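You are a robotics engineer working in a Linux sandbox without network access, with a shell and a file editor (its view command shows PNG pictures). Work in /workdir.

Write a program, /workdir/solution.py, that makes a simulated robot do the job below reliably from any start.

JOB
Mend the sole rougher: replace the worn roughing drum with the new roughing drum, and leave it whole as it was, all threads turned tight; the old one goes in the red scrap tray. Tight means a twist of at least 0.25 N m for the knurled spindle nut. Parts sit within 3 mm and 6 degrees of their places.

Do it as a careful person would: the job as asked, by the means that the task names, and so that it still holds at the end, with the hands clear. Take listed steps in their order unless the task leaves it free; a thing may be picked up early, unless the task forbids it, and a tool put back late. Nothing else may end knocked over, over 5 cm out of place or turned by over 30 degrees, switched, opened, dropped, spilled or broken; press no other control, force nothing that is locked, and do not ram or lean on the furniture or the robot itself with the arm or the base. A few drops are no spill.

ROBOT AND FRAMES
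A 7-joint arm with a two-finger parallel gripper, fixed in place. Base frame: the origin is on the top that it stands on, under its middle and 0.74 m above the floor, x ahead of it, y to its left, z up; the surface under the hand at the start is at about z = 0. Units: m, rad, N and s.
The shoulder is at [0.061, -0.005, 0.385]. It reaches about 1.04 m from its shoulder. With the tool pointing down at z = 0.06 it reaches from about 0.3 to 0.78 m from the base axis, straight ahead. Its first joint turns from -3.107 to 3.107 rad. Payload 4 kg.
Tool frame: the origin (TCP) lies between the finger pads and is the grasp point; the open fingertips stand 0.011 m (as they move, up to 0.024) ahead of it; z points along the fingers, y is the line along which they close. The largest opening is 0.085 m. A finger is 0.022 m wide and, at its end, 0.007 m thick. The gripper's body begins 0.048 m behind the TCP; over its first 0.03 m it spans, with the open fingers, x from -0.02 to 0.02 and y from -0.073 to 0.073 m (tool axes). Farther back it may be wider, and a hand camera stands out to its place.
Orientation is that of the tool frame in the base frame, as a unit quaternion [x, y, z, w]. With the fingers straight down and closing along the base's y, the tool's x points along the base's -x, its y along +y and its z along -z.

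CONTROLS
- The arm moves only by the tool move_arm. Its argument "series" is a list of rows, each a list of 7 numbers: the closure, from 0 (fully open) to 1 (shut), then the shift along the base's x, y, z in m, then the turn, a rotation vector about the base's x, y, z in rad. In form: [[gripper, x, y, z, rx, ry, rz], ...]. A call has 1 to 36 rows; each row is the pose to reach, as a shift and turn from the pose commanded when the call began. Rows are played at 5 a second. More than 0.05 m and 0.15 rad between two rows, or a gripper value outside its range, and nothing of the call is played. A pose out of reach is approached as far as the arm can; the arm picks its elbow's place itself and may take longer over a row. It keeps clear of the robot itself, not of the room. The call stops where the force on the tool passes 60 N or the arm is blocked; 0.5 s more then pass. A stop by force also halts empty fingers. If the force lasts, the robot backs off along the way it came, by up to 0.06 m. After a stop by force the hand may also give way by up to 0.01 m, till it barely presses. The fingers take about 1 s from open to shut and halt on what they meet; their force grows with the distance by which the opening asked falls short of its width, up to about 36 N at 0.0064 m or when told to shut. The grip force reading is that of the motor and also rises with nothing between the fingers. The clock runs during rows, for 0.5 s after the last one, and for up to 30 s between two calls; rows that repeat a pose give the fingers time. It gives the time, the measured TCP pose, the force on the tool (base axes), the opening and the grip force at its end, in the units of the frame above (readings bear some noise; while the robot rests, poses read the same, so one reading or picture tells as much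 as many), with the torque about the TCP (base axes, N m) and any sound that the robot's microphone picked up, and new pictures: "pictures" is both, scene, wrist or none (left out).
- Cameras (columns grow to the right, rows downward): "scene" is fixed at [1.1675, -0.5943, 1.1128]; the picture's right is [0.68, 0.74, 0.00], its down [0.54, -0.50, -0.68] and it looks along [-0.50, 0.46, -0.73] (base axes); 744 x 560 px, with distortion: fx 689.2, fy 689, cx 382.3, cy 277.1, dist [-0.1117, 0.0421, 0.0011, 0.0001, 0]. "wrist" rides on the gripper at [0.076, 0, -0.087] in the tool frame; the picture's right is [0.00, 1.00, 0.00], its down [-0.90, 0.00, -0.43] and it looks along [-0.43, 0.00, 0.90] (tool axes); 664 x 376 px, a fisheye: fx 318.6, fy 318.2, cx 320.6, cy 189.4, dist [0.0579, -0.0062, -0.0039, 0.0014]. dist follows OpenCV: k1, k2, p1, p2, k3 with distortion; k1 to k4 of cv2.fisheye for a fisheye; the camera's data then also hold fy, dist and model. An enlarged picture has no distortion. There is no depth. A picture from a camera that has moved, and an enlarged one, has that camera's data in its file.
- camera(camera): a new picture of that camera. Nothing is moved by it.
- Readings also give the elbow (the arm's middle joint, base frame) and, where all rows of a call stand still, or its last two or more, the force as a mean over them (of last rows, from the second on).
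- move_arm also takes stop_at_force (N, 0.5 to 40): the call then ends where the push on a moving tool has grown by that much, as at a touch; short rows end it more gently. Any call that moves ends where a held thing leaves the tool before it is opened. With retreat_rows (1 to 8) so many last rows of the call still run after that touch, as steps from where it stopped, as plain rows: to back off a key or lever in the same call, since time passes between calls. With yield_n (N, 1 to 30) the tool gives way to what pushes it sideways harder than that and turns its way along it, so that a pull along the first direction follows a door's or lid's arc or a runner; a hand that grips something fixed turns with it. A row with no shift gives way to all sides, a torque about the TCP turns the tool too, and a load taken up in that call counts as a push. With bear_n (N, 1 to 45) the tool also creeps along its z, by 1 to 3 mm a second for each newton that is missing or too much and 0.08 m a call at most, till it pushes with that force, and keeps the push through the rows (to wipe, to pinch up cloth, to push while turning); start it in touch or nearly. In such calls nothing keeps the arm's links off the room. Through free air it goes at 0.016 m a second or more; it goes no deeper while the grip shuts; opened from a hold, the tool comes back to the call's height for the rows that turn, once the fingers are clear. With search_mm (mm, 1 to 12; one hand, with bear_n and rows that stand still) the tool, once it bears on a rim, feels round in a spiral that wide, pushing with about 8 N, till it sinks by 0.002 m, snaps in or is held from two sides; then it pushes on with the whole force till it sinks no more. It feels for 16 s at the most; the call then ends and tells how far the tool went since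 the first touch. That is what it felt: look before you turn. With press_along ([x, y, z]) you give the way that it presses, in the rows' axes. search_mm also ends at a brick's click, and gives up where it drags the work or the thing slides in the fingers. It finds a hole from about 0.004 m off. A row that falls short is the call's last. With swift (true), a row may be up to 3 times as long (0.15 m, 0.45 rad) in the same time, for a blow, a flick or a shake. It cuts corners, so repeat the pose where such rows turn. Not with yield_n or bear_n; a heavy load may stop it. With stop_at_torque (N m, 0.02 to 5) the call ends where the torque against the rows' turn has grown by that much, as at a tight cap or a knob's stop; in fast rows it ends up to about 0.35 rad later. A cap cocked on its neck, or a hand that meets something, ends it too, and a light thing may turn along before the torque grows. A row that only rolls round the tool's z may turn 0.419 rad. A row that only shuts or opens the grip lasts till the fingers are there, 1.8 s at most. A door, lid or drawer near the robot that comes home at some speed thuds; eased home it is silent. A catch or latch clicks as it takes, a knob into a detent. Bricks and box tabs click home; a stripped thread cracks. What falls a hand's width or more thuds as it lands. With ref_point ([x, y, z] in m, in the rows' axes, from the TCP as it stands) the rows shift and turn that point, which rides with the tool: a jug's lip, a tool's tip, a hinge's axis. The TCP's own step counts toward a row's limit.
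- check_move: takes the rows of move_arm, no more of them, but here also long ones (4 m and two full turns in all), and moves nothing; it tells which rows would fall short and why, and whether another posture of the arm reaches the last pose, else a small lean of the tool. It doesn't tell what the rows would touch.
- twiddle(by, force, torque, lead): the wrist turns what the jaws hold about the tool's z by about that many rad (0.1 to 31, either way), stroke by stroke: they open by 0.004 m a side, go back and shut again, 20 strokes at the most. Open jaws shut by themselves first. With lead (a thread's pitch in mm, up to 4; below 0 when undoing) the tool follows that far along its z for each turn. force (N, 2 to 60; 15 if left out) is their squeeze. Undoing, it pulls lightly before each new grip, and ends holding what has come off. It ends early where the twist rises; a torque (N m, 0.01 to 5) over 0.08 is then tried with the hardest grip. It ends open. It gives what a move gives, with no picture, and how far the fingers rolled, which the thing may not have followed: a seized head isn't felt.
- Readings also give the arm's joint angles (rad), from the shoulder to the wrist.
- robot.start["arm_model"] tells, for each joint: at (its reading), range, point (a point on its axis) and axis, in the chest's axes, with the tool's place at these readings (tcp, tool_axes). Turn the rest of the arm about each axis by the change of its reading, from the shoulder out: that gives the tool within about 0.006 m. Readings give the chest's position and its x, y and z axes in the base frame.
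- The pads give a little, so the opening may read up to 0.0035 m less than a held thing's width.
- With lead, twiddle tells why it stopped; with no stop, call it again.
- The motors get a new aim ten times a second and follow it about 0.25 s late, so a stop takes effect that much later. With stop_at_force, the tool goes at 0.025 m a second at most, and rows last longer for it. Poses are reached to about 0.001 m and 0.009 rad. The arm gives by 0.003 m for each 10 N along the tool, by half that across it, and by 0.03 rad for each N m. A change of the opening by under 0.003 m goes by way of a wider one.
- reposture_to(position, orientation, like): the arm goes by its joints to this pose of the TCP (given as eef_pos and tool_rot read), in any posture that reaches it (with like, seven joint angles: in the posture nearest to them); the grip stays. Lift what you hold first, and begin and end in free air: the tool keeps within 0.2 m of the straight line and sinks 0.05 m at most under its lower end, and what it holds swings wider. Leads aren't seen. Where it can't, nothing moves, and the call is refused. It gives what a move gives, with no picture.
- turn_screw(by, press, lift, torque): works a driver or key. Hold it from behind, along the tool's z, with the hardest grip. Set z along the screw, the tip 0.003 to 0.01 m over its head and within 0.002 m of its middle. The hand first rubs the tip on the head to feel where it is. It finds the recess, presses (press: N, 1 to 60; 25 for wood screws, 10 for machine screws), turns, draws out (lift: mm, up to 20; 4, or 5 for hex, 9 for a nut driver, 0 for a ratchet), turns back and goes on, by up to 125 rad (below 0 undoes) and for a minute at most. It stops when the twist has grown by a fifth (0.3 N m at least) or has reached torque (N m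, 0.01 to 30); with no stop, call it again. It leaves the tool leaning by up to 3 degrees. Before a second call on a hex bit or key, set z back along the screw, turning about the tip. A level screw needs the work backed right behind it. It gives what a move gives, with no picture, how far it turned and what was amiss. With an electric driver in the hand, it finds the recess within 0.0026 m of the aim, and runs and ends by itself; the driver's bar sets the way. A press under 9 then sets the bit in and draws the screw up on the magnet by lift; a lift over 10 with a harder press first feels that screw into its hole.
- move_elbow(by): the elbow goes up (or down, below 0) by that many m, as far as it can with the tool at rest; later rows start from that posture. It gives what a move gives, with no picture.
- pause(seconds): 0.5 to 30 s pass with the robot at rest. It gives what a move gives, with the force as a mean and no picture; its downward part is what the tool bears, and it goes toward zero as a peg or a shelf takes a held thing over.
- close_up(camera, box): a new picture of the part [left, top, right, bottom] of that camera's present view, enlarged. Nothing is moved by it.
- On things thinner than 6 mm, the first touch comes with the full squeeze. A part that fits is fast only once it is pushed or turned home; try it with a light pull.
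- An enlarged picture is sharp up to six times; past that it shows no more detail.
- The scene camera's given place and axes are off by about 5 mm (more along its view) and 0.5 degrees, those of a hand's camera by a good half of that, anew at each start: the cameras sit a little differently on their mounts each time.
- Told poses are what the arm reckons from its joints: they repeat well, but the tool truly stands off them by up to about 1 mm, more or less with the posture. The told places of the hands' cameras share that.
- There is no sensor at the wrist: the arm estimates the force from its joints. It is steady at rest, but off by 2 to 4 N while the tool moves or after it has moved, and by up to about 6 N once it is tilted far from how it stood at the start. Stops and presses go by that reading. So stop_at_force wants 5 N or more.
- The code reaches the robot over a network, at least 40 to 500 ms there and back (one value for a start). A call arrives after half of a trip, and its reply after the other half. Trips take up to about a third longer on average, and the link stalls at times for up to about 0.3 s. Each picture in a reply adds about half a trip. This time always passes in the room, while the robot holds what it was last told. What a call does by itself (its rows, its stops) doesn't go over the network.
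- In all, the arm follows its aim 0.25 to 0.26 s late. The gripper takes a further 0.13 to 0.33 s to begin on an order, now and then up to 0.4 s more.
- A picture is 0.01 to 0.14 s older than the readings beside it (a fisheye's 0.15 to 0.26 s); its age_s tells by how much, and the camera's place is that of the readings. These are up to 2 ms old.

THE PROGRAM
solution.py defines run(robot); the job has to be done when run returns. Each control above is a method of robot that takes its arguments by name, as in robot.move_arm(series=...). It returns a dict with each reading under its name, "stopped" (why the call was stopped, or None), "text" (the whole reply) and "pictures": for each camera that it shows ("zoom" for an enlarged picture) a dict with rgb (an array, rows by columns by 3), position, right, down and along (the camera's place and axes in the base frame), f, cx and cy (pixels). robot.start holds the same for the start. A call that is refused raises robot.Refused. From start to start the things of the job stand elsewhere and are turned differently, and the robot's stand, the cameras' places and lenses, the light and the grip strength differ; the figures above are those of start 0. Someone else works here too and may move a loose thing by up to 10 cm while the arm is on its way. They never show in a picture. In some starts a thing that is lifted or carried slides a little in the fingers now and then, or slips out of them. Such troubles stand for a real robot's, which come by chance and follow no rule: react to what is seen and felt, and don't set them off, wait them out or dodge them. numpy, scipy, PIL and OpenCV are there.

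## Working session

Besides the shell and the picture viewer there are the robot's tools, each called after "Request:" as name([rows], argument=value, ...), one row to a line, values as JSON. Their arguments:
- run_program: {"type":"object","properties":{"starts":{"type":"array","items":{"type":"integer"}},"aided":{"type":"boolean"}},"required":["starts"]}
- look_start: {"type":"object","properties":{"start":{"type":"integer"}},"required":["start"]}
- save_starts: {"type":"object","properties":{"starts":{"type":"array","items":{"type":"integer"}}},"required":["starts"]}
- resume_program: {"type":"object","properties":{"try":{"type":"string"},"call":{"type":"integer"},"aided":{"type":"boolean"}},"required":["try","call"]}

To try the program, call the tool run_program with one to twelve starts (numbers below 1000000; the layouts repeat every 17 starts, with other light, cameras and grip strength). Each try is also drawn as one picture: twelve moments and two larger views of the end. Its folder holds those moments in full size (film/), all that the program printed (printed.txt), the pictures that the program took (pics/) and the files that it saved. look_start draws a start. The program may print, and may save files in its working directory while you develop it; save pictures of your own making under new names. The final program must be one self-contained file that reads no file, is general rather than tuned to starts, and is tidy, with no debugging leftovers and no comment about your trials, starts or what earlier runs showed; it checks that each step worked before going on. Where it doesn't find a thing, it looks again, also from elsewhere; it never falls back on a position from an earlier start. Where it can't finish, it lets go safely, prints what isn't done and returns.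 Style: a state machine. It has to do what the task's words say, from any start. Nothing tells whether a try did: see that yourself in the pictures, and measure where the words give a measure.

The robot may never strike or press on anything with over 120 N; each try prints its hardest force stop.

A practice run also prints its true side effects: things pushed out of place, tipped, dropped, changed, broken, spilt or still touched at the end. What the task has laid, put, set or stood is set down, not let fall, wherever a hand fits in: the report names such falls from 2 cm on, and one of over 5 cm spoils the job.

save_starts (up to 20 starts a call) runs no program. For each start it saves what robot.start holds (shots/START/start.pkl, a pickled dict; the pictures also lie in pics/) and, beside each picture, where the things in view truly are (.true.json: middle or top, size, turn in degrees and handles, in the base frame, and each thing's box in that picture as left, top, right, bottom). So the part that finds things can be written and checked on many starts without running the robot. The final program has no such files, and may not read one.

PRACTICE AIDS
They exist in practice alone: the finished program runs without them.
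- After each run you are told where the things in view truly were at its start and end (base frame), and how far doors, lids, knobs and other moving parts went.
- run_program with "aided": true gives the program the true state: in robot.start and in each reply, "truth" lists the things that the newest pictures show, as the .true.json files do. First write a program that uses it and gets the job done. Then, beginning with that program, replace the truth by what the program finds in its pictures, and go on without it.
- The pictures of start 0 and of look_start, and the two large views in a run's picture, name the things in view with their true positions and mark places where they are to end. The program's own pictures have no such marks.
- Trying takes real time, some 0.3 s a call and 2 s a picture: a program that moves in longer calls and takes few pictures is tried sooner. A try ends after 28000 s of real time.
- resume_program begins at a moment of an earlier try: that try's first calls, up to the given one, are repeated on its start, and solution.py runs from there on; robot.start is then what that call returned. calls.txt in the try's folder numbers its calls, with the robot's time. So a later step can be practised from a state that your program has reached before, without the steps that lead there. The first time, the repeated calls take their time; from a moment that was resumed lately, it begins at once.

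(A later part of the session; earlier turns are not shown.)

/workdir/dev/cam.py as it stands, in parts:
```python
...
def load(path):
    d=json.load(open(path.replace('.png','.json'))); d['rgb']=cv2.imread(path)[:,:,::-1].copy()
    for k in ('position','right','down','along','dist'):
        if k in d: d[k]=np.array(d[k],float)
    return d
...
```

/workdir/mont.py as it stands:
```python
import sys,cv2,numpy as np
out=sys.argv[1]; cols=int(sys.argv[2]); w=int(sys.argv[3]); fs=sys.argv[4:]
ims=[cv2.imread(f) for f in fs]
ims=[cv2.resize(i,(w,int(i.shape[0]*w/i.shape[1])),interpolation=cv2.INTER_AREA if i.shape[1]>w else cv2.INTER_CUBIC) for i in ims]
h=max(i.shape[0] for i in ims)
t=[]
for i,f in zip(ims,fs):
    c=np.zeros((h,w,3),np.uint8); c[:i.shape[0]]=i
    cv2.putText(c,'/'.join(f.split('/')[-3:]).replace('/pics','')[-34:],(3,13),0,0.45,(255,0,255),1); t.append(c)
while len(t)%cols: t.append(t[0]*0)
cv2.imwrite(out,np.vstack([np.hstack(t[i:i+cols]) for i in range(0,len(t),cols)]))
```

```bash
cd /workdir && cat dev/aided1.py
```

```text
import json
np.set_printoptions(precision=4,suppress=True,linewidth=200)
class Halt(Exception): pass
class Lost(Exception): pass
SH=np.array([0.06,0,0.385]);L1,L2,L3=0.4208,0.3144,0.3095
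def joints(tool):
    w=tool[:3,3]-L3*tool[:3,2]-SH; j1=np.arctan2(w[1],w[0])
    j4=np.arccos(np.clip((w@w-L1**2-L2**2)/(2*L1*L2),-1,1))
    j2=np.arctan2(np.hypot(w[0],w[1]),w[2])-np.arctan2(L2*np.sin(j4),L1+L2*np.cos(j4))
    m=(frame(turn=(0,0,j1))@frame(turn=(0,j2+j4,0)))[:3,:3].T@tool[:3,:3]@np.diag([-1,-1,1])
    j6=np.arccos(np.clip(m[2,2],-1,1)); j5=-np.arctan2(m[1,2],m[0,2]); j7=-np.arctan2(m[2,1],-m[2,0])
    return np.array([j1,j2,0,j4,j5,j6,j7])
def azim(p): return np.arctan2(p[1]-SH[1],p[0]-SH[0])
def roll(t): return wrap(heading_of(t)-azim(t[:3,3]))
def slack(t):
    q=joints(t); return min(q[3]-0.3,2.45-q[3],1.95-abs(q[5]),2.5-abs(roll(t)))
def hand_spheres(w):
    t=fingertip(w); s=[]
    for g in (-1,1):
        for x in (-.007,.007):
            for z in (.004,.014,.024,.034): s.append((x,g*(w/2+.004),t-z,.0045))
        s+=[(0,g*(w/2+.008),t-.025,.009),(0,g*(w/2+.013),t-.045,.014),(0,g*(w/4+.032),-.045,.015),(0,g*.053,-.068,.021),(0,g*.025,-.068,.021),(.055,g*.03,-.155,.025),(-.046,g*.008,-.105,.018),(-.046,g*.008,-.125,.018)]
    s+=[(0,0,-.068,.02),(.083,0,-.107,.025)]+[(0,0,z,.045) for z in (-.12,-.16,-.2,-.25,-.3)]
    return np.array(s)
def box_d(P,pose,half):
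    q=np.abs(apply(inverse(pose),P))-half
    return np.linalg.norm(np.maximum(q,0),axis=-1)+np.minimum(q.max(-1),0)
def cyl_d(P,pose,r,h):
    l=apply(inverse(pose),P); q=np.stack([np.hypot(l[...,0],l[...,1])-r,np.abs(l[...,2]-h/2)-h/2],-1)
    return np.linalg.norm(np.maximum(q,0),axis=-1)+np.minimum(q.max(-1),0)
PARTS={'guard':dict(n='spindle guard',seat=.034,h=.146,r=.05,w=.014,tip=.130),'nut':dict(n='knurled spindle nut',seat=.128,h=.018,r=.019,w=.037,tip=.004),
'flange':dict(n='clamp flange',seat=.116,h=.012,r=.021,w=.041,tip=.002),'brush':dict(n='brass brush',seat=.092,h=.024,r=.036,w=.035,tip=.0145),
'spacer':dict(n='spindle spacer',seat=.078,h=.014,r=.015,w=.029,tip=.002),'worn':dict(n='worn roughing drum',seat=.042,h=.036,r=.0265,w=.053,tip=.005),'new':dict(n='new roughing drum',seat=.042,h=.036,r=.0265,w=.053,tip=.005)}
class Job:
    def __init__(s,robot):
        s.r=robot; s.last=robot.start; s.g=0; s.aim=s.tool(); s.at={}; s.tray=None; s.leaf=None; s.log=[]; s.note(robot.start,'start')
    def tool(s):
        return frame(s.last['eef_pos'],Rotation.from_quat(s.last['tool_rot']).as_rotvec())
    def note(s,r,tag):
        if r.get('pictures'):
            s.log.append(dict(tag=tag,t=r['time_s'] if 'time_s' in r else None,tool=s.tool().tolist(),w=s.last['opening'],cams=list(r['pictures']),truth=r.get('truth')))
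            json.dump(s.log,open('log.json','w'))
    def took(s,r,tag):
        s.last=r; s.note(r,tag)
        extra=[l[:130] for l in r['text'].split('\n') if not l.startswith('joints allow') and l.split(':')[0] not in ('mean force','time_s','eef_pos','tool_rot','contact_force','moment','opening','grasp_force','joint angles','elbow','chest position','chest axes')]
        print(f"{tag}: t={r['time_s']} pos={r['eef_pos']} F={r['contact_force']} w={r['opening']} q={r['joint angles']}",extra or '')
        if 'out of reach' in r['text']: s.aim=s.tool(); raise Halt('reach')
    def play(s,poses,tag='go',**kw):
        for i in range(0,len(poses),20):
            ch=poses[i:i+20]; k=dict(kw)
            if i+20<len(poses): k.pop('pictures',None)
            r=s.r.move_arm(series=[[float(v) for v in (s.g,*(p[:3,3]-s.aim[:3,3]),*turn_between(s.aim,p))] for p in ch],**k)
            s.took(r,tag); s.aim=ch[-1]
            if r['stopped']:
                s.aim=s.tool()
                if 'force' not in r['stopped']: raise Lost(r['stopped'])
                return True
        return False
    def line(s,t,step=0.03,**kw):
        n=max(1,int(np.ceil(max(np.linalg.norm(t[:3,3]-s.aim[:3,3])/step,np.linalg.norm(turn_between(s.aim,t))/0.13))))
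        return s.play([blend(s.aim,t,k/n) for k in range(1,n+1)],**kw)
    def path(s,a,b,z):
        j7=s.last['joint angles'][6]+s.last['joint angles'][4]; dh=roll(b)-(j7+wrap(roll(a)-j7))+wrap(azim(b[:3,3])-azim(a[:3,3]))
        b0=b@np.eye(4); b0[:3,:3]=frame(turn=(0,0,-dh))[:3,:3]@b[:3,:3]
        ra,rb=[np.linalg.norm(p[:2,3]-SH[:2]) for p in (a,b)]; aa=azim(a[:3,3]); da=wrap(azim(b[:3,3])-aa)
        n=int(np.ceil(max(1,np.hypot(rb-ra,da*max(ra,rb))/0.04,(abs(dh)+np.linalg.norm(turn_between(a,b0)))/0.13)))
        out=[]
        for k in range(n+1):
            u=k/n; p=frame(turn=(0,0,dh*u))@blend(a,b0,u); r=ra+(rb-ra)*u
            p[:3,3]=SH[0]+r*np.cos(aa+da*u),SH[1]+r*np.sin(aa+da*u),z; out.append(p)
        def col(p,q):
            n=int(np.ceil(abs(p[2,3]-q[2,3])/0.035)); return [blend(p,q,k/n) for k in range(1,n+1)]
        return col(a,out[0])+out[1:]+col(out[-1],b)
    def travel(s,t,z,**kw):
        if s.g<1 and max(s.aim[2,2],t[2,2])>-.95:
            s.play(s.path(s.aim,hand_pose((*s.aim[:2,3],z),heading_of(s.aim)),z))
            s.play(s.path(s.aim,hand_pose((*t[:2,3],z),heading_of(t)),z))
        return s.play(s.path(s.aim,t,z),**kw)
    def grip(s,w,**kw):
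        s.g=float(np.clip(1-w/0.085,0,1)); s.play([s.aim]*3,tag='grip',**kw)
    def zoom(s,tag,box=(230,165,420,345)):
        s.note(s.r.close_up(camera='wrist',box=list(box)),tag)
    def truth(s,k):
        for t in s.last.get('truth',[]):
            if t['name']==PARTS[k]['n']:
                print('   T',k,t['centre'],t['yaw'],t['tilt'],t['foot_top_z'])
                p=upright(*t['centre'][:2],t['centre'][2]-PARTS[k]['h']/2,np.radians(t['yaw']))
                if t['tilt']>10: raise Halt(k+' tilted')
                return p@frame((0,-0.013,0)) if k=='guard' else p
    def fixed(s):
        for t in s.last['truth']:
            if t['name']=='leaflet': s.leaf=upright(*t['centre'][:2],0,np.radians(t['yaw']))
            if 'tray' in t['name']:
                n=upright(*t.get('top',t.get('centre'))[:2],0,np.radians(t['yaw']))
                if s.tray is not None and np.linalg.norm(n[:3,3]-s.tray[:3,3])>0.004: print('   EVENT tray moved',n[:3,3]-s.tray[:3,3])
                s.tray=n
    def dist(s,P,skip=None):
        d=[box_d(P,s.m,(.102,.07,.004)),box_d(P,s.m,(.082,.066,.034)),box_d(P,s.m,(.066,.004,.05)),box_d(P,frame((0.02,0,0)),(.11,.18,.12))]
        if skip is None or np.linalg.norm(s.at[skip][:2,3]-s.m[:2,3])>.01: d.append(cyl_d(P,s.m,.006,.14))
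        d.append(box_d(P,s.leaf@frame((0,-.029,.133),(-.47,0,0))@frame((0,.05,0)),(.21,.05,.15)))
        for k in range(4): d.append(box_d(P,s.tray@upright(0,0,0,k*np.pi/2)@frame((.062,0,0)),(.003,.065,.04)))
        for k,p in s.at.items():
            if k==skip: continue
            if k=='guard': d+=[box_d(P,p@frame((0,.012,0)),(.05,.038,.146)),box_d(P,p,(.076,.012,.006))]
            else: d.append(cyl_d(P,p,PARTS[k]['r'],PARTS[k]['h']))
        return np.min(d,0)
    def clear(s,tools,w,skip):
        sp=hand_spheres(w); return (s.dist(np.array([apply(t,sp[:,:3]) for t in tools]),skip)-sp[:,3]).min()
    def best(s,k,tools,w,near=None):
        def score(t):
            col=[raised(t,z) for z in (0,.02,.04,.07,.1,.14)]
            sl=min(slack(t),slack(raised(t,0.17)))
            if near is not None: sl=min(sl,min(slack(p) for p in s.path(near,raised(t,.1),.21)))
            return min(s.clear(col,w,k),.015)*100+min(sl,.1)*20-.15*abs(roll(t))
        t=max(tools,key=score); print('   best',k,'roll',roll(t),'slack',slack(t),'clear',s.clear([t],w,k)); return t
    def hold(s,k,tilt=None):
        P=PARTS[k]; t=(np.radians(35) if k in('worn','new') else 0); f=fingertip(P['w'])
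        h=hand_pose((0,0,0),0,t); h[:3,3]=(-(f-.012)*np.sin(t),0,P['tip']+f*np.cos(t)+.011*np.sin(t))
        return shifted(h,(0,.011,0)) if k=='guard' else h
    def yaws(s,k): return (0,np.pi) if k=='guard' else np.arange(24)*np.pi/12
    def grasp_for(s,k):
        h=s.hold(k); c=frame((0,.011*(k=='guard'),0))
        return s.best(k,[s.at[k]@c@upright(0,0,0,y)@inverse(c)@h for y in s.yaws(k)],min(.085,PARTS[k]['w']+.018))
    def pick(s,k,onm):
        P=PARTS[k]; s.g=1-min(.085,P['w']+.018)/.085; z=.24 if k=='guard' else .21
        for _ in range(3):
            t=s.grasp_for(k); s.travel(raised(t,.06 if onm else .12),z,pictures='wrist',tag='look '+k); s.fixed()
            if not onm: s.line(raised(t,.04),pictures='wrist',tag='look2 '+k)
            n=s.truth(k)
            if n is None or onm or np.linalg.norm(n[:3,3]-s.at[k][:3,3])<.003: break
            print('   EVENT moved',k,n[:3,3]-s.at[k][:3,3]); s.at[k]=n
        if k=='nut' and onm:
            s.zoom('nut',(240,130,400,290))
            for h in (-1.57,1.57): s.travel(hand_pose((*t[:2,3],.19),azim(t[:3,3])+h),.19,pictures='wrist',tag='nut'); s.zoom('nut',(240,150,400,310))
            s.travel(raised(t,.02),.19)
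        s.line(raised(t,.02)); s.line(t,step=.005,stop_at_force=10)
        if k=='nut' and onm:
            for _ in range(4):
                s.took(s.r.twiddle(by=-25,force=30,lead=-1.75),'twiddle'); s.aim=s.tool()
                if s.last['stopped']: break
            s.g=1; s.inhand=inverse(hand_pose((0,0,s.hold(k)[2,3]),0)); t=s.aim
            t=hand_pose((*s.m[:2,3],t[2,3]+.02),heading_of(t)); s.line(t)
        else:
            s.grip(0); s.inhand=inverse(s.aim)@s.at[k]
        if abs(s.last['opening']-P['w'])>.004: raise Halt('grip')
        bottom=(s.aim@s.inhand)[2,3]
        s.line(raised(s.aim,(.16-bottom) if onm else .05),step=.015,pictures='wrist',tag='held '+k); s.held(k); del s.at[k]
    def held(s,k):
        n=s.truth(k)
        if n is not None:
            d=inverse(s.tool())@n
            e=d[:3,3]-s.inhand[:3,3]
            if np.linalg.norm(e)>.002: print('   EVENT slid',k,e); s.inhand[:3,3]=d[:3,3]
    def spot(s,k):
        R=.085 if k=='guard' else PARTS[k]['r']+.03
        X,Y=np.meshgrid(np.arange(-.45,.45,.01),np.arange(-.235+R*.6+.015,.12,.01)); L=np.stack([X.ravel(),Y.ravel(),X.ravel()*0+.003],-1); W=apply(s.m,L)
        r=np.linalg.norm(W[:,:2]-SH[:2],axis=1); d=s.dist(W); d=np.minimum(d,box_d(W,s.tray,(.065,.065,.04)))
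        if 'guard' in s.at: d=np.minimum(d,box_d(W,s.at['guard'],(.08,.08,.2)))
        dm=np.hypot(L[:,0],L[:,1])
        sc=np.minimum(d-R,.015)*10-(np.abs(dm-.3)*.3 if k=='guard' else dm*.3)-10*np.maximum(0,np.maximum(.36-r,r-.64))
        return W[np.argmax(sc),:2]
    def put(s,k,place,onm):
        P=PARTS[k]; w=min(.085,P['w']+.014); s.at[k]=place
        yaws=[0] if k=='guard' else s.yaws(k)
        t=s.best(k,[place@upright(0,0,0,y)@inverse(s.inhand) for y in yaws],w,near=s.aim); place=t@s.inhand
        z=t[2,3]-place[2,3]+.165
        over=.165-place[2,3] if onm else .05
        s.travel(raised(t,over),z,pictures='wrist',tag='over '+k); s.held(k); s.fixed()
        if onm: s.zoom('inhand '+k,(200,20,440,260) if k=='guard' else (230,165,420,345))
        if k=='worn': place[:2,3]=s.tray[:2,3]
        t=place@inverse(s.inhand); s.line(raised(t,over-.015))
        if not onm: s.line(raised(t,.008))
        for _ in range(3):
            s.line(raised(t,-.005),step=.005,stop_at_force=8,tag='down')
            if s.aim[2,3]<t[2,3]+(.012 if k=='nut' and onm else .002): break
        print('   short',s.aim[2,3]-t[2,3])
        if k=='nut' and onm:
            for _ in range(4):
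                s.took(s.r.twiddle(by=25,force=30,lead=1.75,torque=.4),'twiddle'); s.aim=s.tool()
                if s.last['stopped']: break
        s.grip(w); s.line(raised(s.aim,.06),pictures='wrist',tag='left '+k); n=s.truth(k); s.at[k]=place if n is None else n
    def run(s):
        for k in ('new','worn'): s.at[k]=s.truth(k)
        s.m=raised(s.at['worn'],-.042); s.fixed()
        for k in ('guard','nut','flange','brush','spacer'): s.at[k]=raised(s.m,PARTS[k]['seat'])
        az=azim(s.m[:3,3]); t=hand_pose((*s.m[:2,3],.38),az)
        s.line(raised(s.aim,.42-s.aim[2,3]))
        s.took(s.r.reposture_to(position=list(t[:3,3]),orientation=list(Rotation.from_matrix(t[:3,:3]).as_quat()),like=list(joints(t))),'rep'); s.aim=t
        for h,z in ((0,.38),(1.57,.38),(1.57,.26),(-1.57,.26),(-1.57,.38)):
            s.travel(hand_pose((*s.m[:2,3],z),az+h),z,pictures='wrist',tag='survey'); s.fixed()
        if s.leaf is None: s.leaf=s.m@frame((0,.25,0))
        if SURVEY_ONLY: return
        for k in ('guard','nut','flange','brush','spacer','worn'):
            s.pick(k,True)
            s.put(k,raised(s.tray,.004) if k=='worn' else upright(*s.spot(k),0,yaw_of(s.m)),False)
        for k in ('new','spacer','brush','flange','nut','guard'):
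            s.pick(k,False); s.put(k,raised(s.m,PARTS[k]['seat']),True)
        s.line(raised(s.aim,.08))
def run(robot):
    j=Job(robot)
    try: j.run()
    except (Halt,Lost) as e:
        print('EVENT HALT',repr(e))
        j.took(robot.pause(seconds=2),'pause')
        j.play([j.aim],pictures='both',tag='halt')
        try: j.line(raised(j.aim,max(.01,.3-j.aim[2,3])),pictures='both',tag='halt')
        except (Halt,Lost): pass
        for t in j.last['truth']: print('   END',t['name'],t.get('centre'),t.get('tilt'))
    print(('.'*99+'\n')*12)
SURVEY_ONLY=False
```

```bash
cd /workdir && ls runs/010_start1/pics | head -100; python3 -c "
import json
L=json.load(open('runs/010_start1/log.json'))
for i,l in enumerate(L): print(i,l['tag'],l['cams'],round(l['w'],4),[round(r[3],3) for r in l['tool'][:3]])
print(json.dumps(L[0]['truth'],indent=0)[:3000])
"
```

```text
000_scene.json
000_scene.png
000_wrist.json
000_wrist.png
004_wrist.json
004_wrist.png
005_wrist.json
005_wrist.png
006_wrist.json
006_wrist.png
009_wrist.json
009_wrist.png
011_wrist.json
011_wrist.png
012_wrist.json
012_wrist.png
018_wrist.json
018_wrist.png
019_wrist.json
019_wrist.png
026_wrist.json
026_wrist.png
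027_wrist.json
027_wrist.png
028_zoom.json
028_zoom.png
029_wrist.json
029_wrist.png
031_zoom.json
031_zoom.png
034_wrist.json
034_wrist.png
035_zoom.json
035_zoom.png
047_wrist.json
047_wrist.png
050_wrist.json
050_wrist.png
056_wrist.json
056_wrist.png
057_wrist.json
057_wrist.png
061_wrist.json
061_wrist.png
062_wrist.json
062_wrist.png
068_wrist.json
068_wrist.png
069_wrist.json
069_wrist.png
073_wrist.json
073_wrist.png
075_wrist.json
075_wrist.png
080_wrist.json
080_wrist.png
081_wrist.json
081_wrist.png
086_wrist.json
086_wrist.png
087_wrist.json
087_wrist.png
092_wrist.json
092_wrist.png
096_wrist.json
096_wrist.png
100_wrist.json
100_wrist.png
102_wrist.json
102_wrist.png
108_wrist.json
108_wrist.png
111_wrist.json
111_wrist.png
112_wrist.json
112_wrist.png
117_wrist.json
117_wrist.png
118_wrist.json
118_wrist.png
119_zoom.json
119_zoom.png
124_wrist.json
124_wrist.png
128_wrist.json
128_wrist.png
129_wrist.json
129_wrist.png
133_wrist.json
133_wrist.png
134_wrist.json
134_wrist.png
135_zoom.json
135_zoom.png
139_wrist.json
139_wrist.png
140_wrist.json
140_wrist.png
142_wrist.json
142_wrist.png
0 start ['scene', 'wrist'] 0.0853 [0.474, 0.025, 0.385]
1 survey ['wrist'] 0.0853 [0.37, -0.005, 0.38]
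2 survey ['wrist'] 0.0853 [0.37, -0.005, 0.38]
3 survey ['wrist'] 0.0853 [0.37, -0.004, 0.26]
4 survey ['wrist'] 0.0853 [0.37, -0.005, 0.26]
5 survey ['wrist'] 0.0853 [0.37, -0.005, 0.38]
6 look guard ['wrist'] 0.0317 [0.37, 0.006, 0.249]
7 held guard ['wrist'] 0.014 [0.37, 0.006, 0.315]
8 over guard ['wrist'] 0.014 [0.671, 0.077, 0.205]
9 left guard ['wrist'] 0.0283 [0.669, 0.077, 0.215]
10 look nut ['wrist'] 0.0551 [0.368, -0.005, 0.215]
11 nut ['zoom'] 0.0551 [0.368, -0.005, 0.215]
12 nut ['wrist'] 0.0551 [0.369, -0.006, 0.19]
13 nut ['zoom'] 0.0551 [0.369, -0.006, 0.19]
14 nut ['wrist'] 0.0551 [0.369, -0.005, 0.19]
15 nut ['zoom'] 0.0551 [0.369, -0.005, 0.19]
16 held nut ['wrist'] 0.0359 [0.37, -0.004, 0.187]
17 over nut ['wrist'] 0.0359 [0.39, -0.145, 0.077]
18 left nut ['wrist'] 0.0512 [0.39, -0.145, 0.094]
19 look flange ['wrist'] 0.0593 [0.37, -0.004, 0.201]
20 held flange ['wrist'] 0.04 [0.369, -0.005, 0.185]
21 over flange ['wrist'] 0.04 [0.589, -0.084, 0.075]
22 left flange ['wrist'] 0.0551 [0.589, -0.084, 0.085]
23 look brush ['wrist'] 0.0533 [0.368, -0.005, 0.19]
24 held brush ['wrist'] 0.0341 [0.369, -0.005, 0.198]
25 over brush ['wrist'] 0.0341 [0.61, -0.185, 0.088]
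26 left brush ['wrist'] 0.0489 [0.609, -0.185, 0.098]
27 look spacer ['wrist'] 0.0468 [0.368, -0.005, 0.164]
28 held spacer ['wrist'] 0.0283 [0.369, -0.005, 0.186]
29 over spacer ['wrist'] 0.0283 [0.529, -0.007, 0.076]
30 left spacer ['wrist'] 0.0437 [0.529, -0.007, 0.086]
31 look worn ['wrist'] 0.0715 [0.373, -0.002, 0.13]
32 held worn ['wrist'] 0.0525 [0.374, -0.001, 0.188]
33 over worn ['wrist'] 0.0525 [0.738, -0.088, 0.082]
34 left worn ['wrist'] 0.0671 [0.737, -0.088, 0.087]
35 look new ['wrist'] 0.0712 [0.501, -0.134, 0.148]
36 look2 new ['wrist'] 0.0712 [0.5, -0.134, 0.068]
37 held new ['wrist'] 0.0515 [0.501, -0.134, 0.078]
38 over new ['wrist'] 0.0515 [0.374, -0.001, 0.193]
39 inhand new ['zoom'] 0.0515 [0.374, -0.001, 0.193]
40 left new ['wrist'] 0.0668 [0.374, -0.002, 0.13]
41 look spacer ['wrist'] 0.0468 [0.53, -0.009, 0.146]
42 look2 spacer ['wrist'] 0.0468 [0.53, -0.008, 0.066]
43 held spacer ['wrist'] 0.0283 [0.53, -0.008, 0.076]
44 over spacer ['wrist'] 0.0283 [0.37, -0.005, 0.191]
45 inhand spacer ['zoom'] 0.0283 [0.37, -0.005, 0.191]
46 left spacer ['wrist'] 0.0437 [0.37, -0.005, 0.164]
47 look brush ['wrist'] 0.0536 [0.61, -0.185, 0.158]
48 look2 brush ['wrist'] 0.0536 [0.609, -0.185, 0.078]
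49 held brush ['wrist'] 0.0341 [0.61, -0.185, 0.088]
50 over brush ['wrist'] 0.0341 [0.369, -0.005, 0.203]
51 inhand brush ['zoom'] 0.0341 [0.369, -0.005, 0.203]
52 left brush ['wrist'] 0.0489 [0.37, -0.005, 0.191]
53 look flange ['wrist'] 0.0588 [0.592, -0.085, 0.145]
54 look2 flange ['wrist'] 0.0588 [0.591, -0.084, 0.065]
55 held flange ['wrist'] 0.04 [0.591, -0.084, 0.075]
56 over flange ['wrist'] 0.04 [0.369, -0.005, 0.19]
57 inhand flange ['zoom'] 0.04 [0.369, -0.005, 0.19]
58 left flange ['wrist'] 0.0551 [0.37, -0.005, 0.202]
59 look nut ['wrist'] 0.0551 [0.39, -0.145, 0.147]
60 look2 nut ['wrist'] 0.0551 [0.39, -0.145, 0.067]
61 held nut ['wrist'] 0.038 [0.39, -0.145, 0.078]
62 over nut ['wrist'] 0.038 [0.369, -0.004, 0.193]
63 inhand nut ['zoom'] 0.038 [0.369, -0.004, 0.193]
64 left nut ['wrist'] 0.0512 [0.37, -0.005, 0.217]
65 look guard ['wrist'] 0.0325 [0.67, 0.076, 0.275]
66 look2 guard ['wrist'] 0.0325 [0.67, 0.076, 0.195]
67 held guard ['wrist'] 0.014 [0.669, 0.076, 0.205]
68 over guard ['wrist'] 0.014 [0.369, 0.006, 0.321]
69 inhand guard ['zoom'] 0.014 [0.369, 0.006, 0.321]
70 left guard ['wrist'] 0.0283 [0.37, 0.006, 0.249]
[
{
"name": "new roughing drum",
"centre": [
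0.505,
-0.136,
0.018
],
"size": [
0.053,
0.05,
0.036
],
"yaw": -64.0,
"tilt": 0,
"foot_top_z": [
0.0,
0.036
]
},
{
"name": "brass brush",
"centre": [
0.37,
-0.005,
0.104
],
"size": [
0.072,
0.068,
0.024
],
"yaw": 0.0,
"tilt": 0,
"foot_top_z": [
0.092,
0.116
]
},
{
"name": "clamp flange",
"centre": [
0.37,
-0.005,
0.122
],
"size": [
0.042,
0.04,
0.012
],
"yaw": 0.0,
"tilt": 0,
"foot_top_z": [
0.116,
0.128
]
},
{
"name": "spindle guard",
"centre": [
0.37,
0.008,
0.107
],
"size": [
0.153,
0.079,
0.146
],
"yaw": 0.0,
"tilt": 0,
"foot_top_z": [
0.034,
0.18
]
},
{
"name": "knurled spindle nut",
"centre": [
0.37,
-0.005,
0.137
],
"size": [
0.038,
0.036,
0.018
],
"yaw": 0.0,
"tilt": 0,
"foot_top_z": [
0.128,
0.146
]
},
{
"name": "worn roughing drum",
"centre": [
0.37,
-0.005,
0.06
],
"size": [
0.053,
0.05,
0.036
],
"yaw": 0.0,
"tilt": 0,
"foot_top_z": [
0.042,
0.078
]
},
{
"name": "red scrap tray",
"top": [
0.742,
-0.086,
0.004
],
"size": [
0.118,
0.118
],
"yaw": 27.0
},
{
"name": "leaflet",
"centre": [
0.36,
0.201,
0.133
],
"size": [
0.42,
0.193,
0.265
],
"yaw": 2.0,
"tilt": 0,
"foot_top_z": [
0.0,
0.265
]
}
]
```

```bash
cd /workdir && ls shots/0/pics && python3 mont.py /tmp/m.png 3 640 shots/{0,1,2,3,4,5,6,7,8}/pics/*scene.png
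```

```text
000_scene.json
000_scene.png
000_scene.true.json
000_wrist.json
000_wrist.png
000_wrist.true.json
```

View /tmp/m.png

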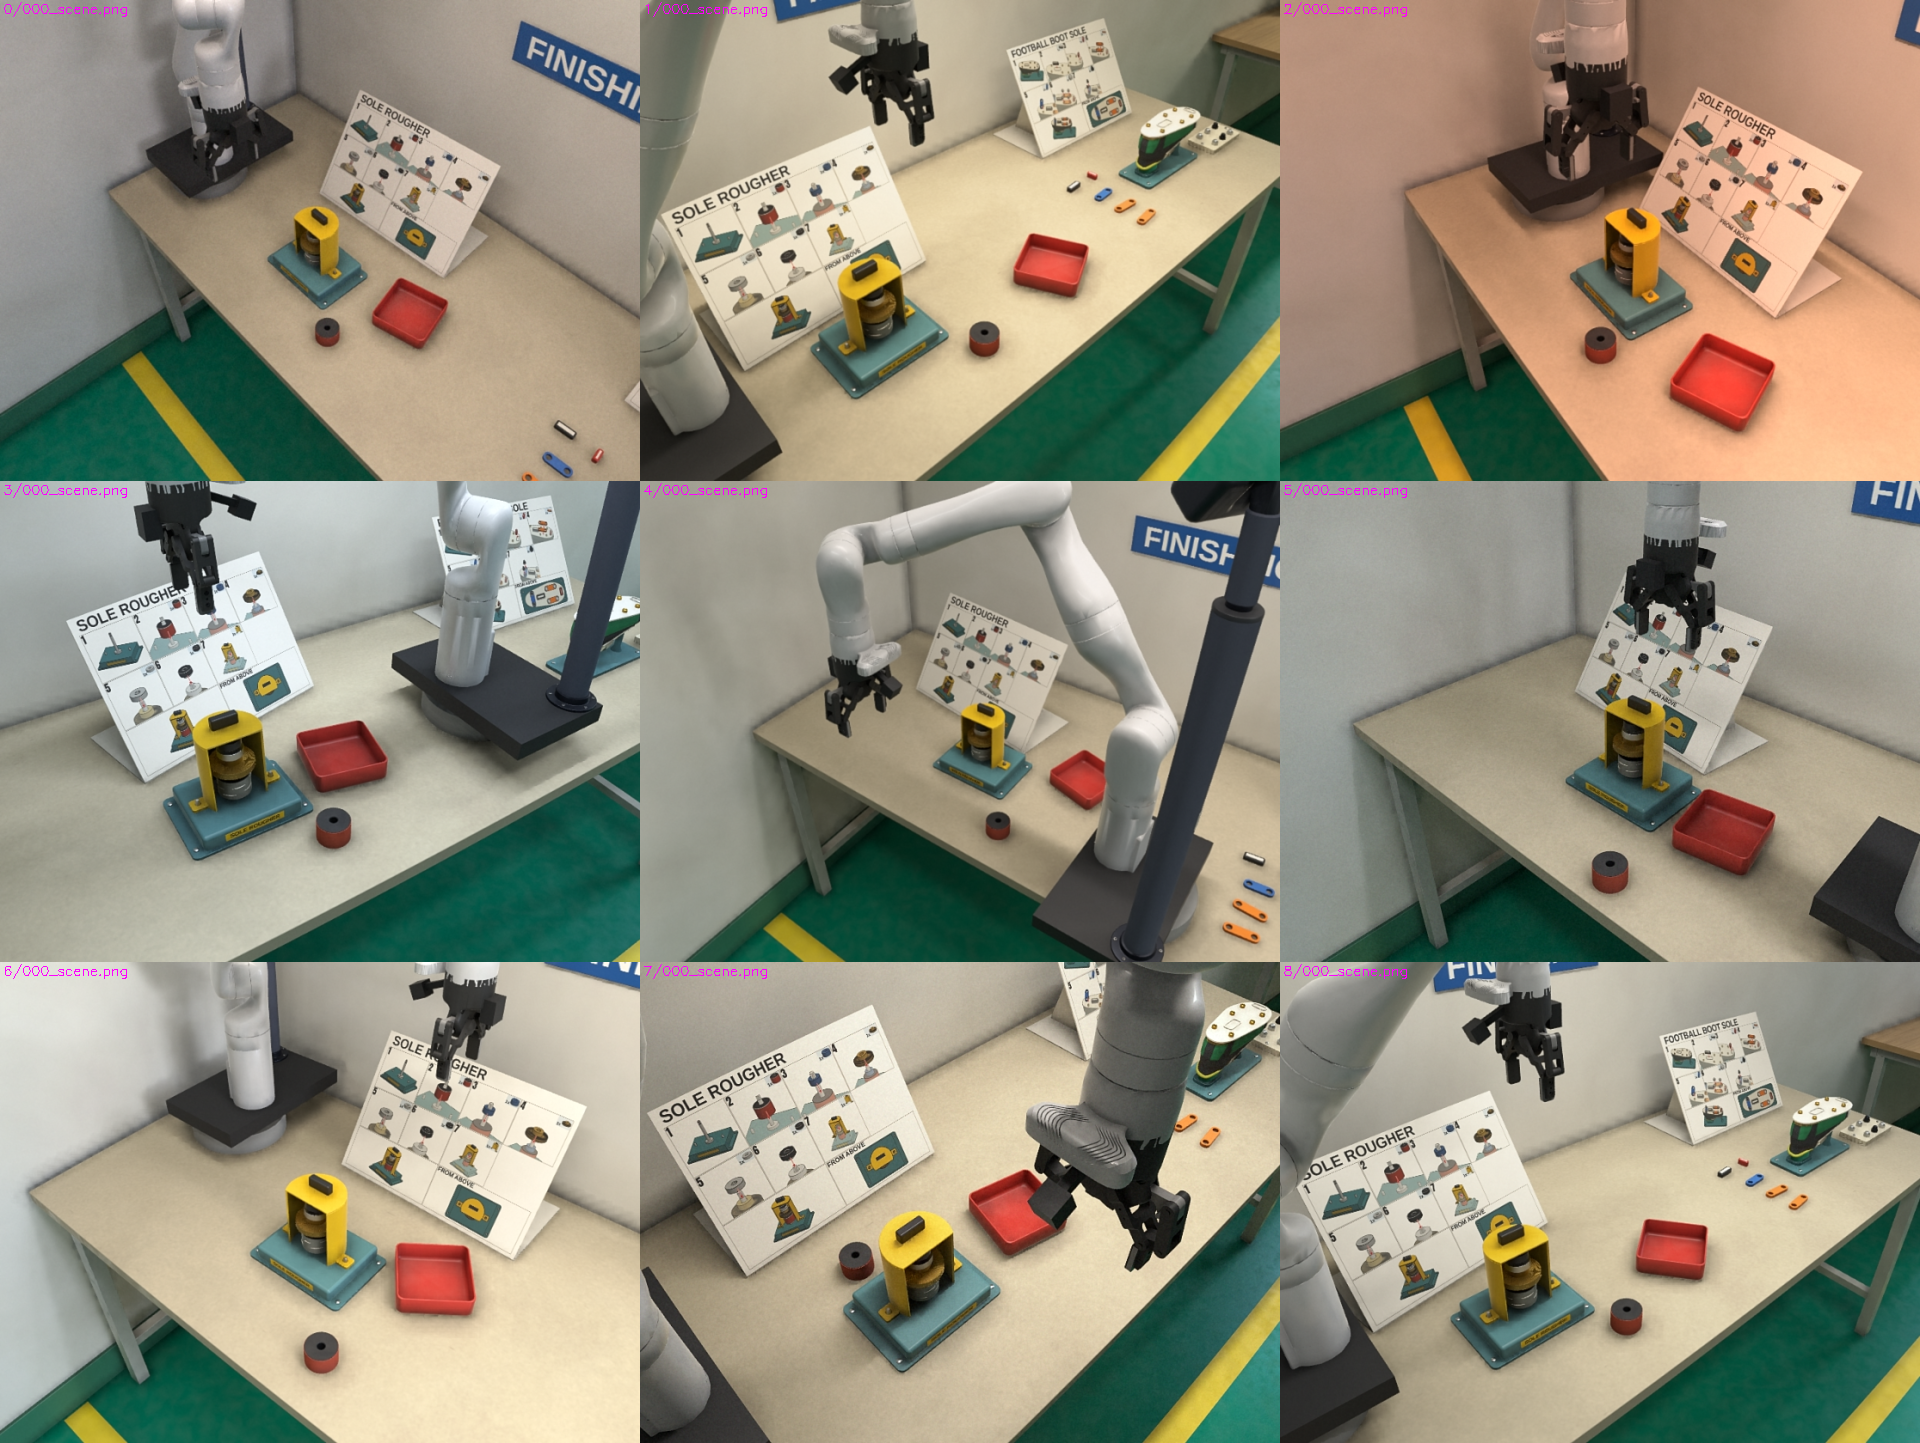

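```bash
cd /workdir && P=runs/010_start1/pics; python3 mont.py /tmp/m2.png 3 664 $P/{000,004,005,006,009,011,012,018,019,026,027,029}_wrist.png
```

```text
(no output)
```

View /tmp/m2.png

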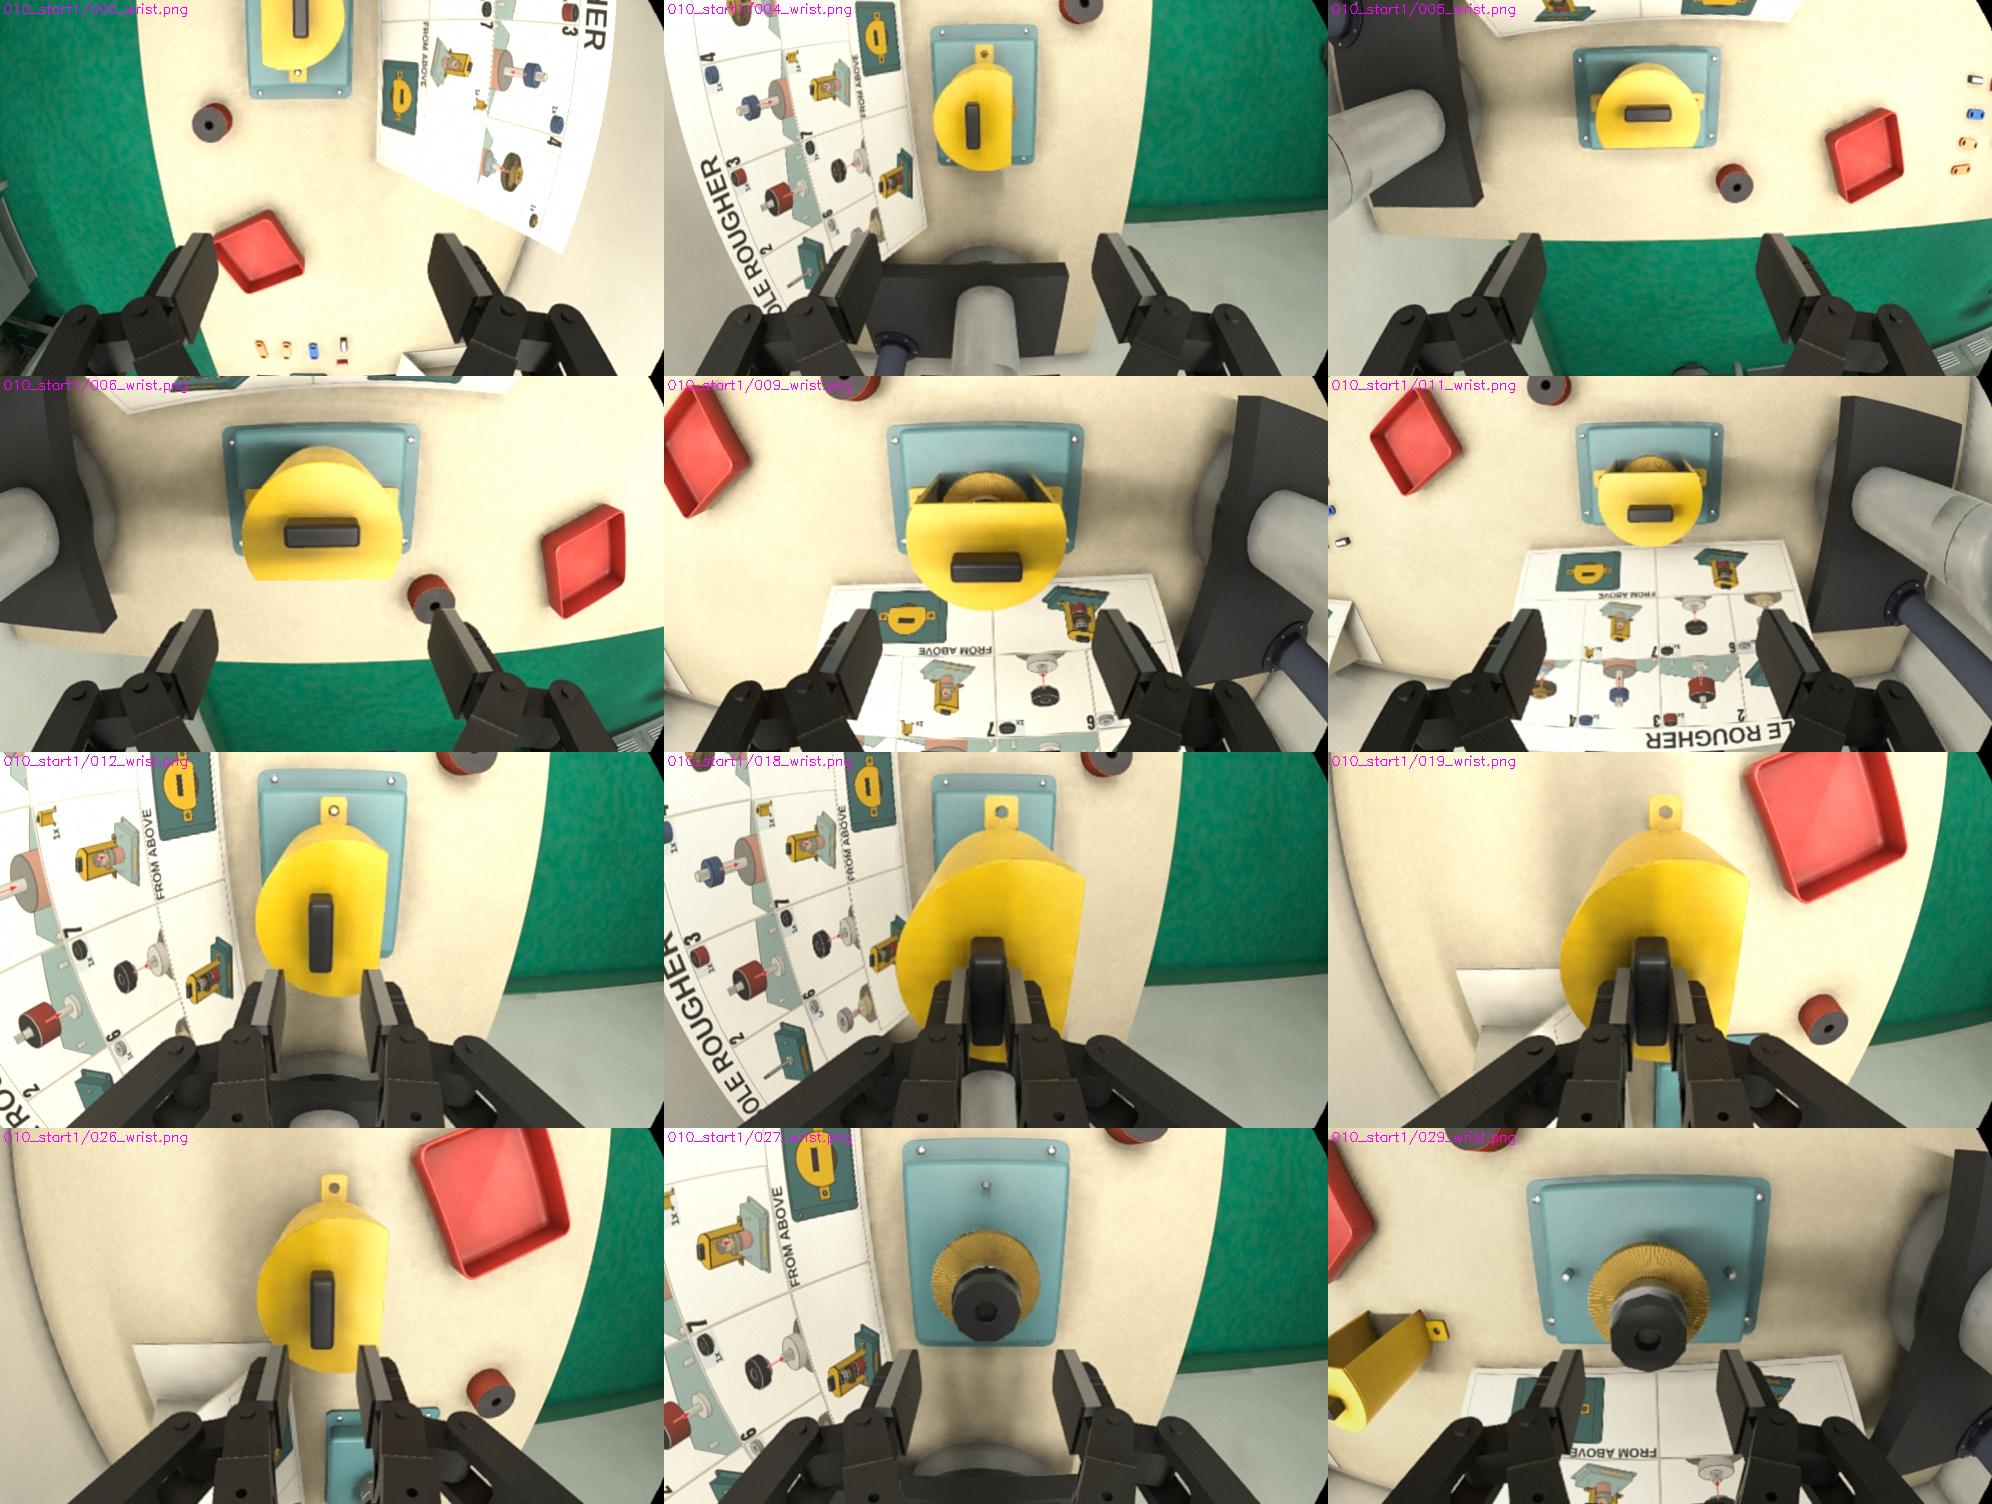

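```bash
cd /workdir && P=runs/010_start1/pics; python3 mont.py /tmp/m2.png 3 664 $P/{047,050,056,057,061,062,069,073,080,081,087,092,096,100,102}_wrist.png; python3 mont.py /tmp/m3.png 3 664 $P/{108,111,112,117,118,124,128,129,133,134,139,140,142}_wrist.png; cat runs/010_start1/calls.txt | wc -l; ls runs/010_start1/pics | tail -3; ls runs/010_start1/pics/*.png | wc -l
```

```text
172
193_zoom.png
198_wrist.json
198_wrist.png
72
```

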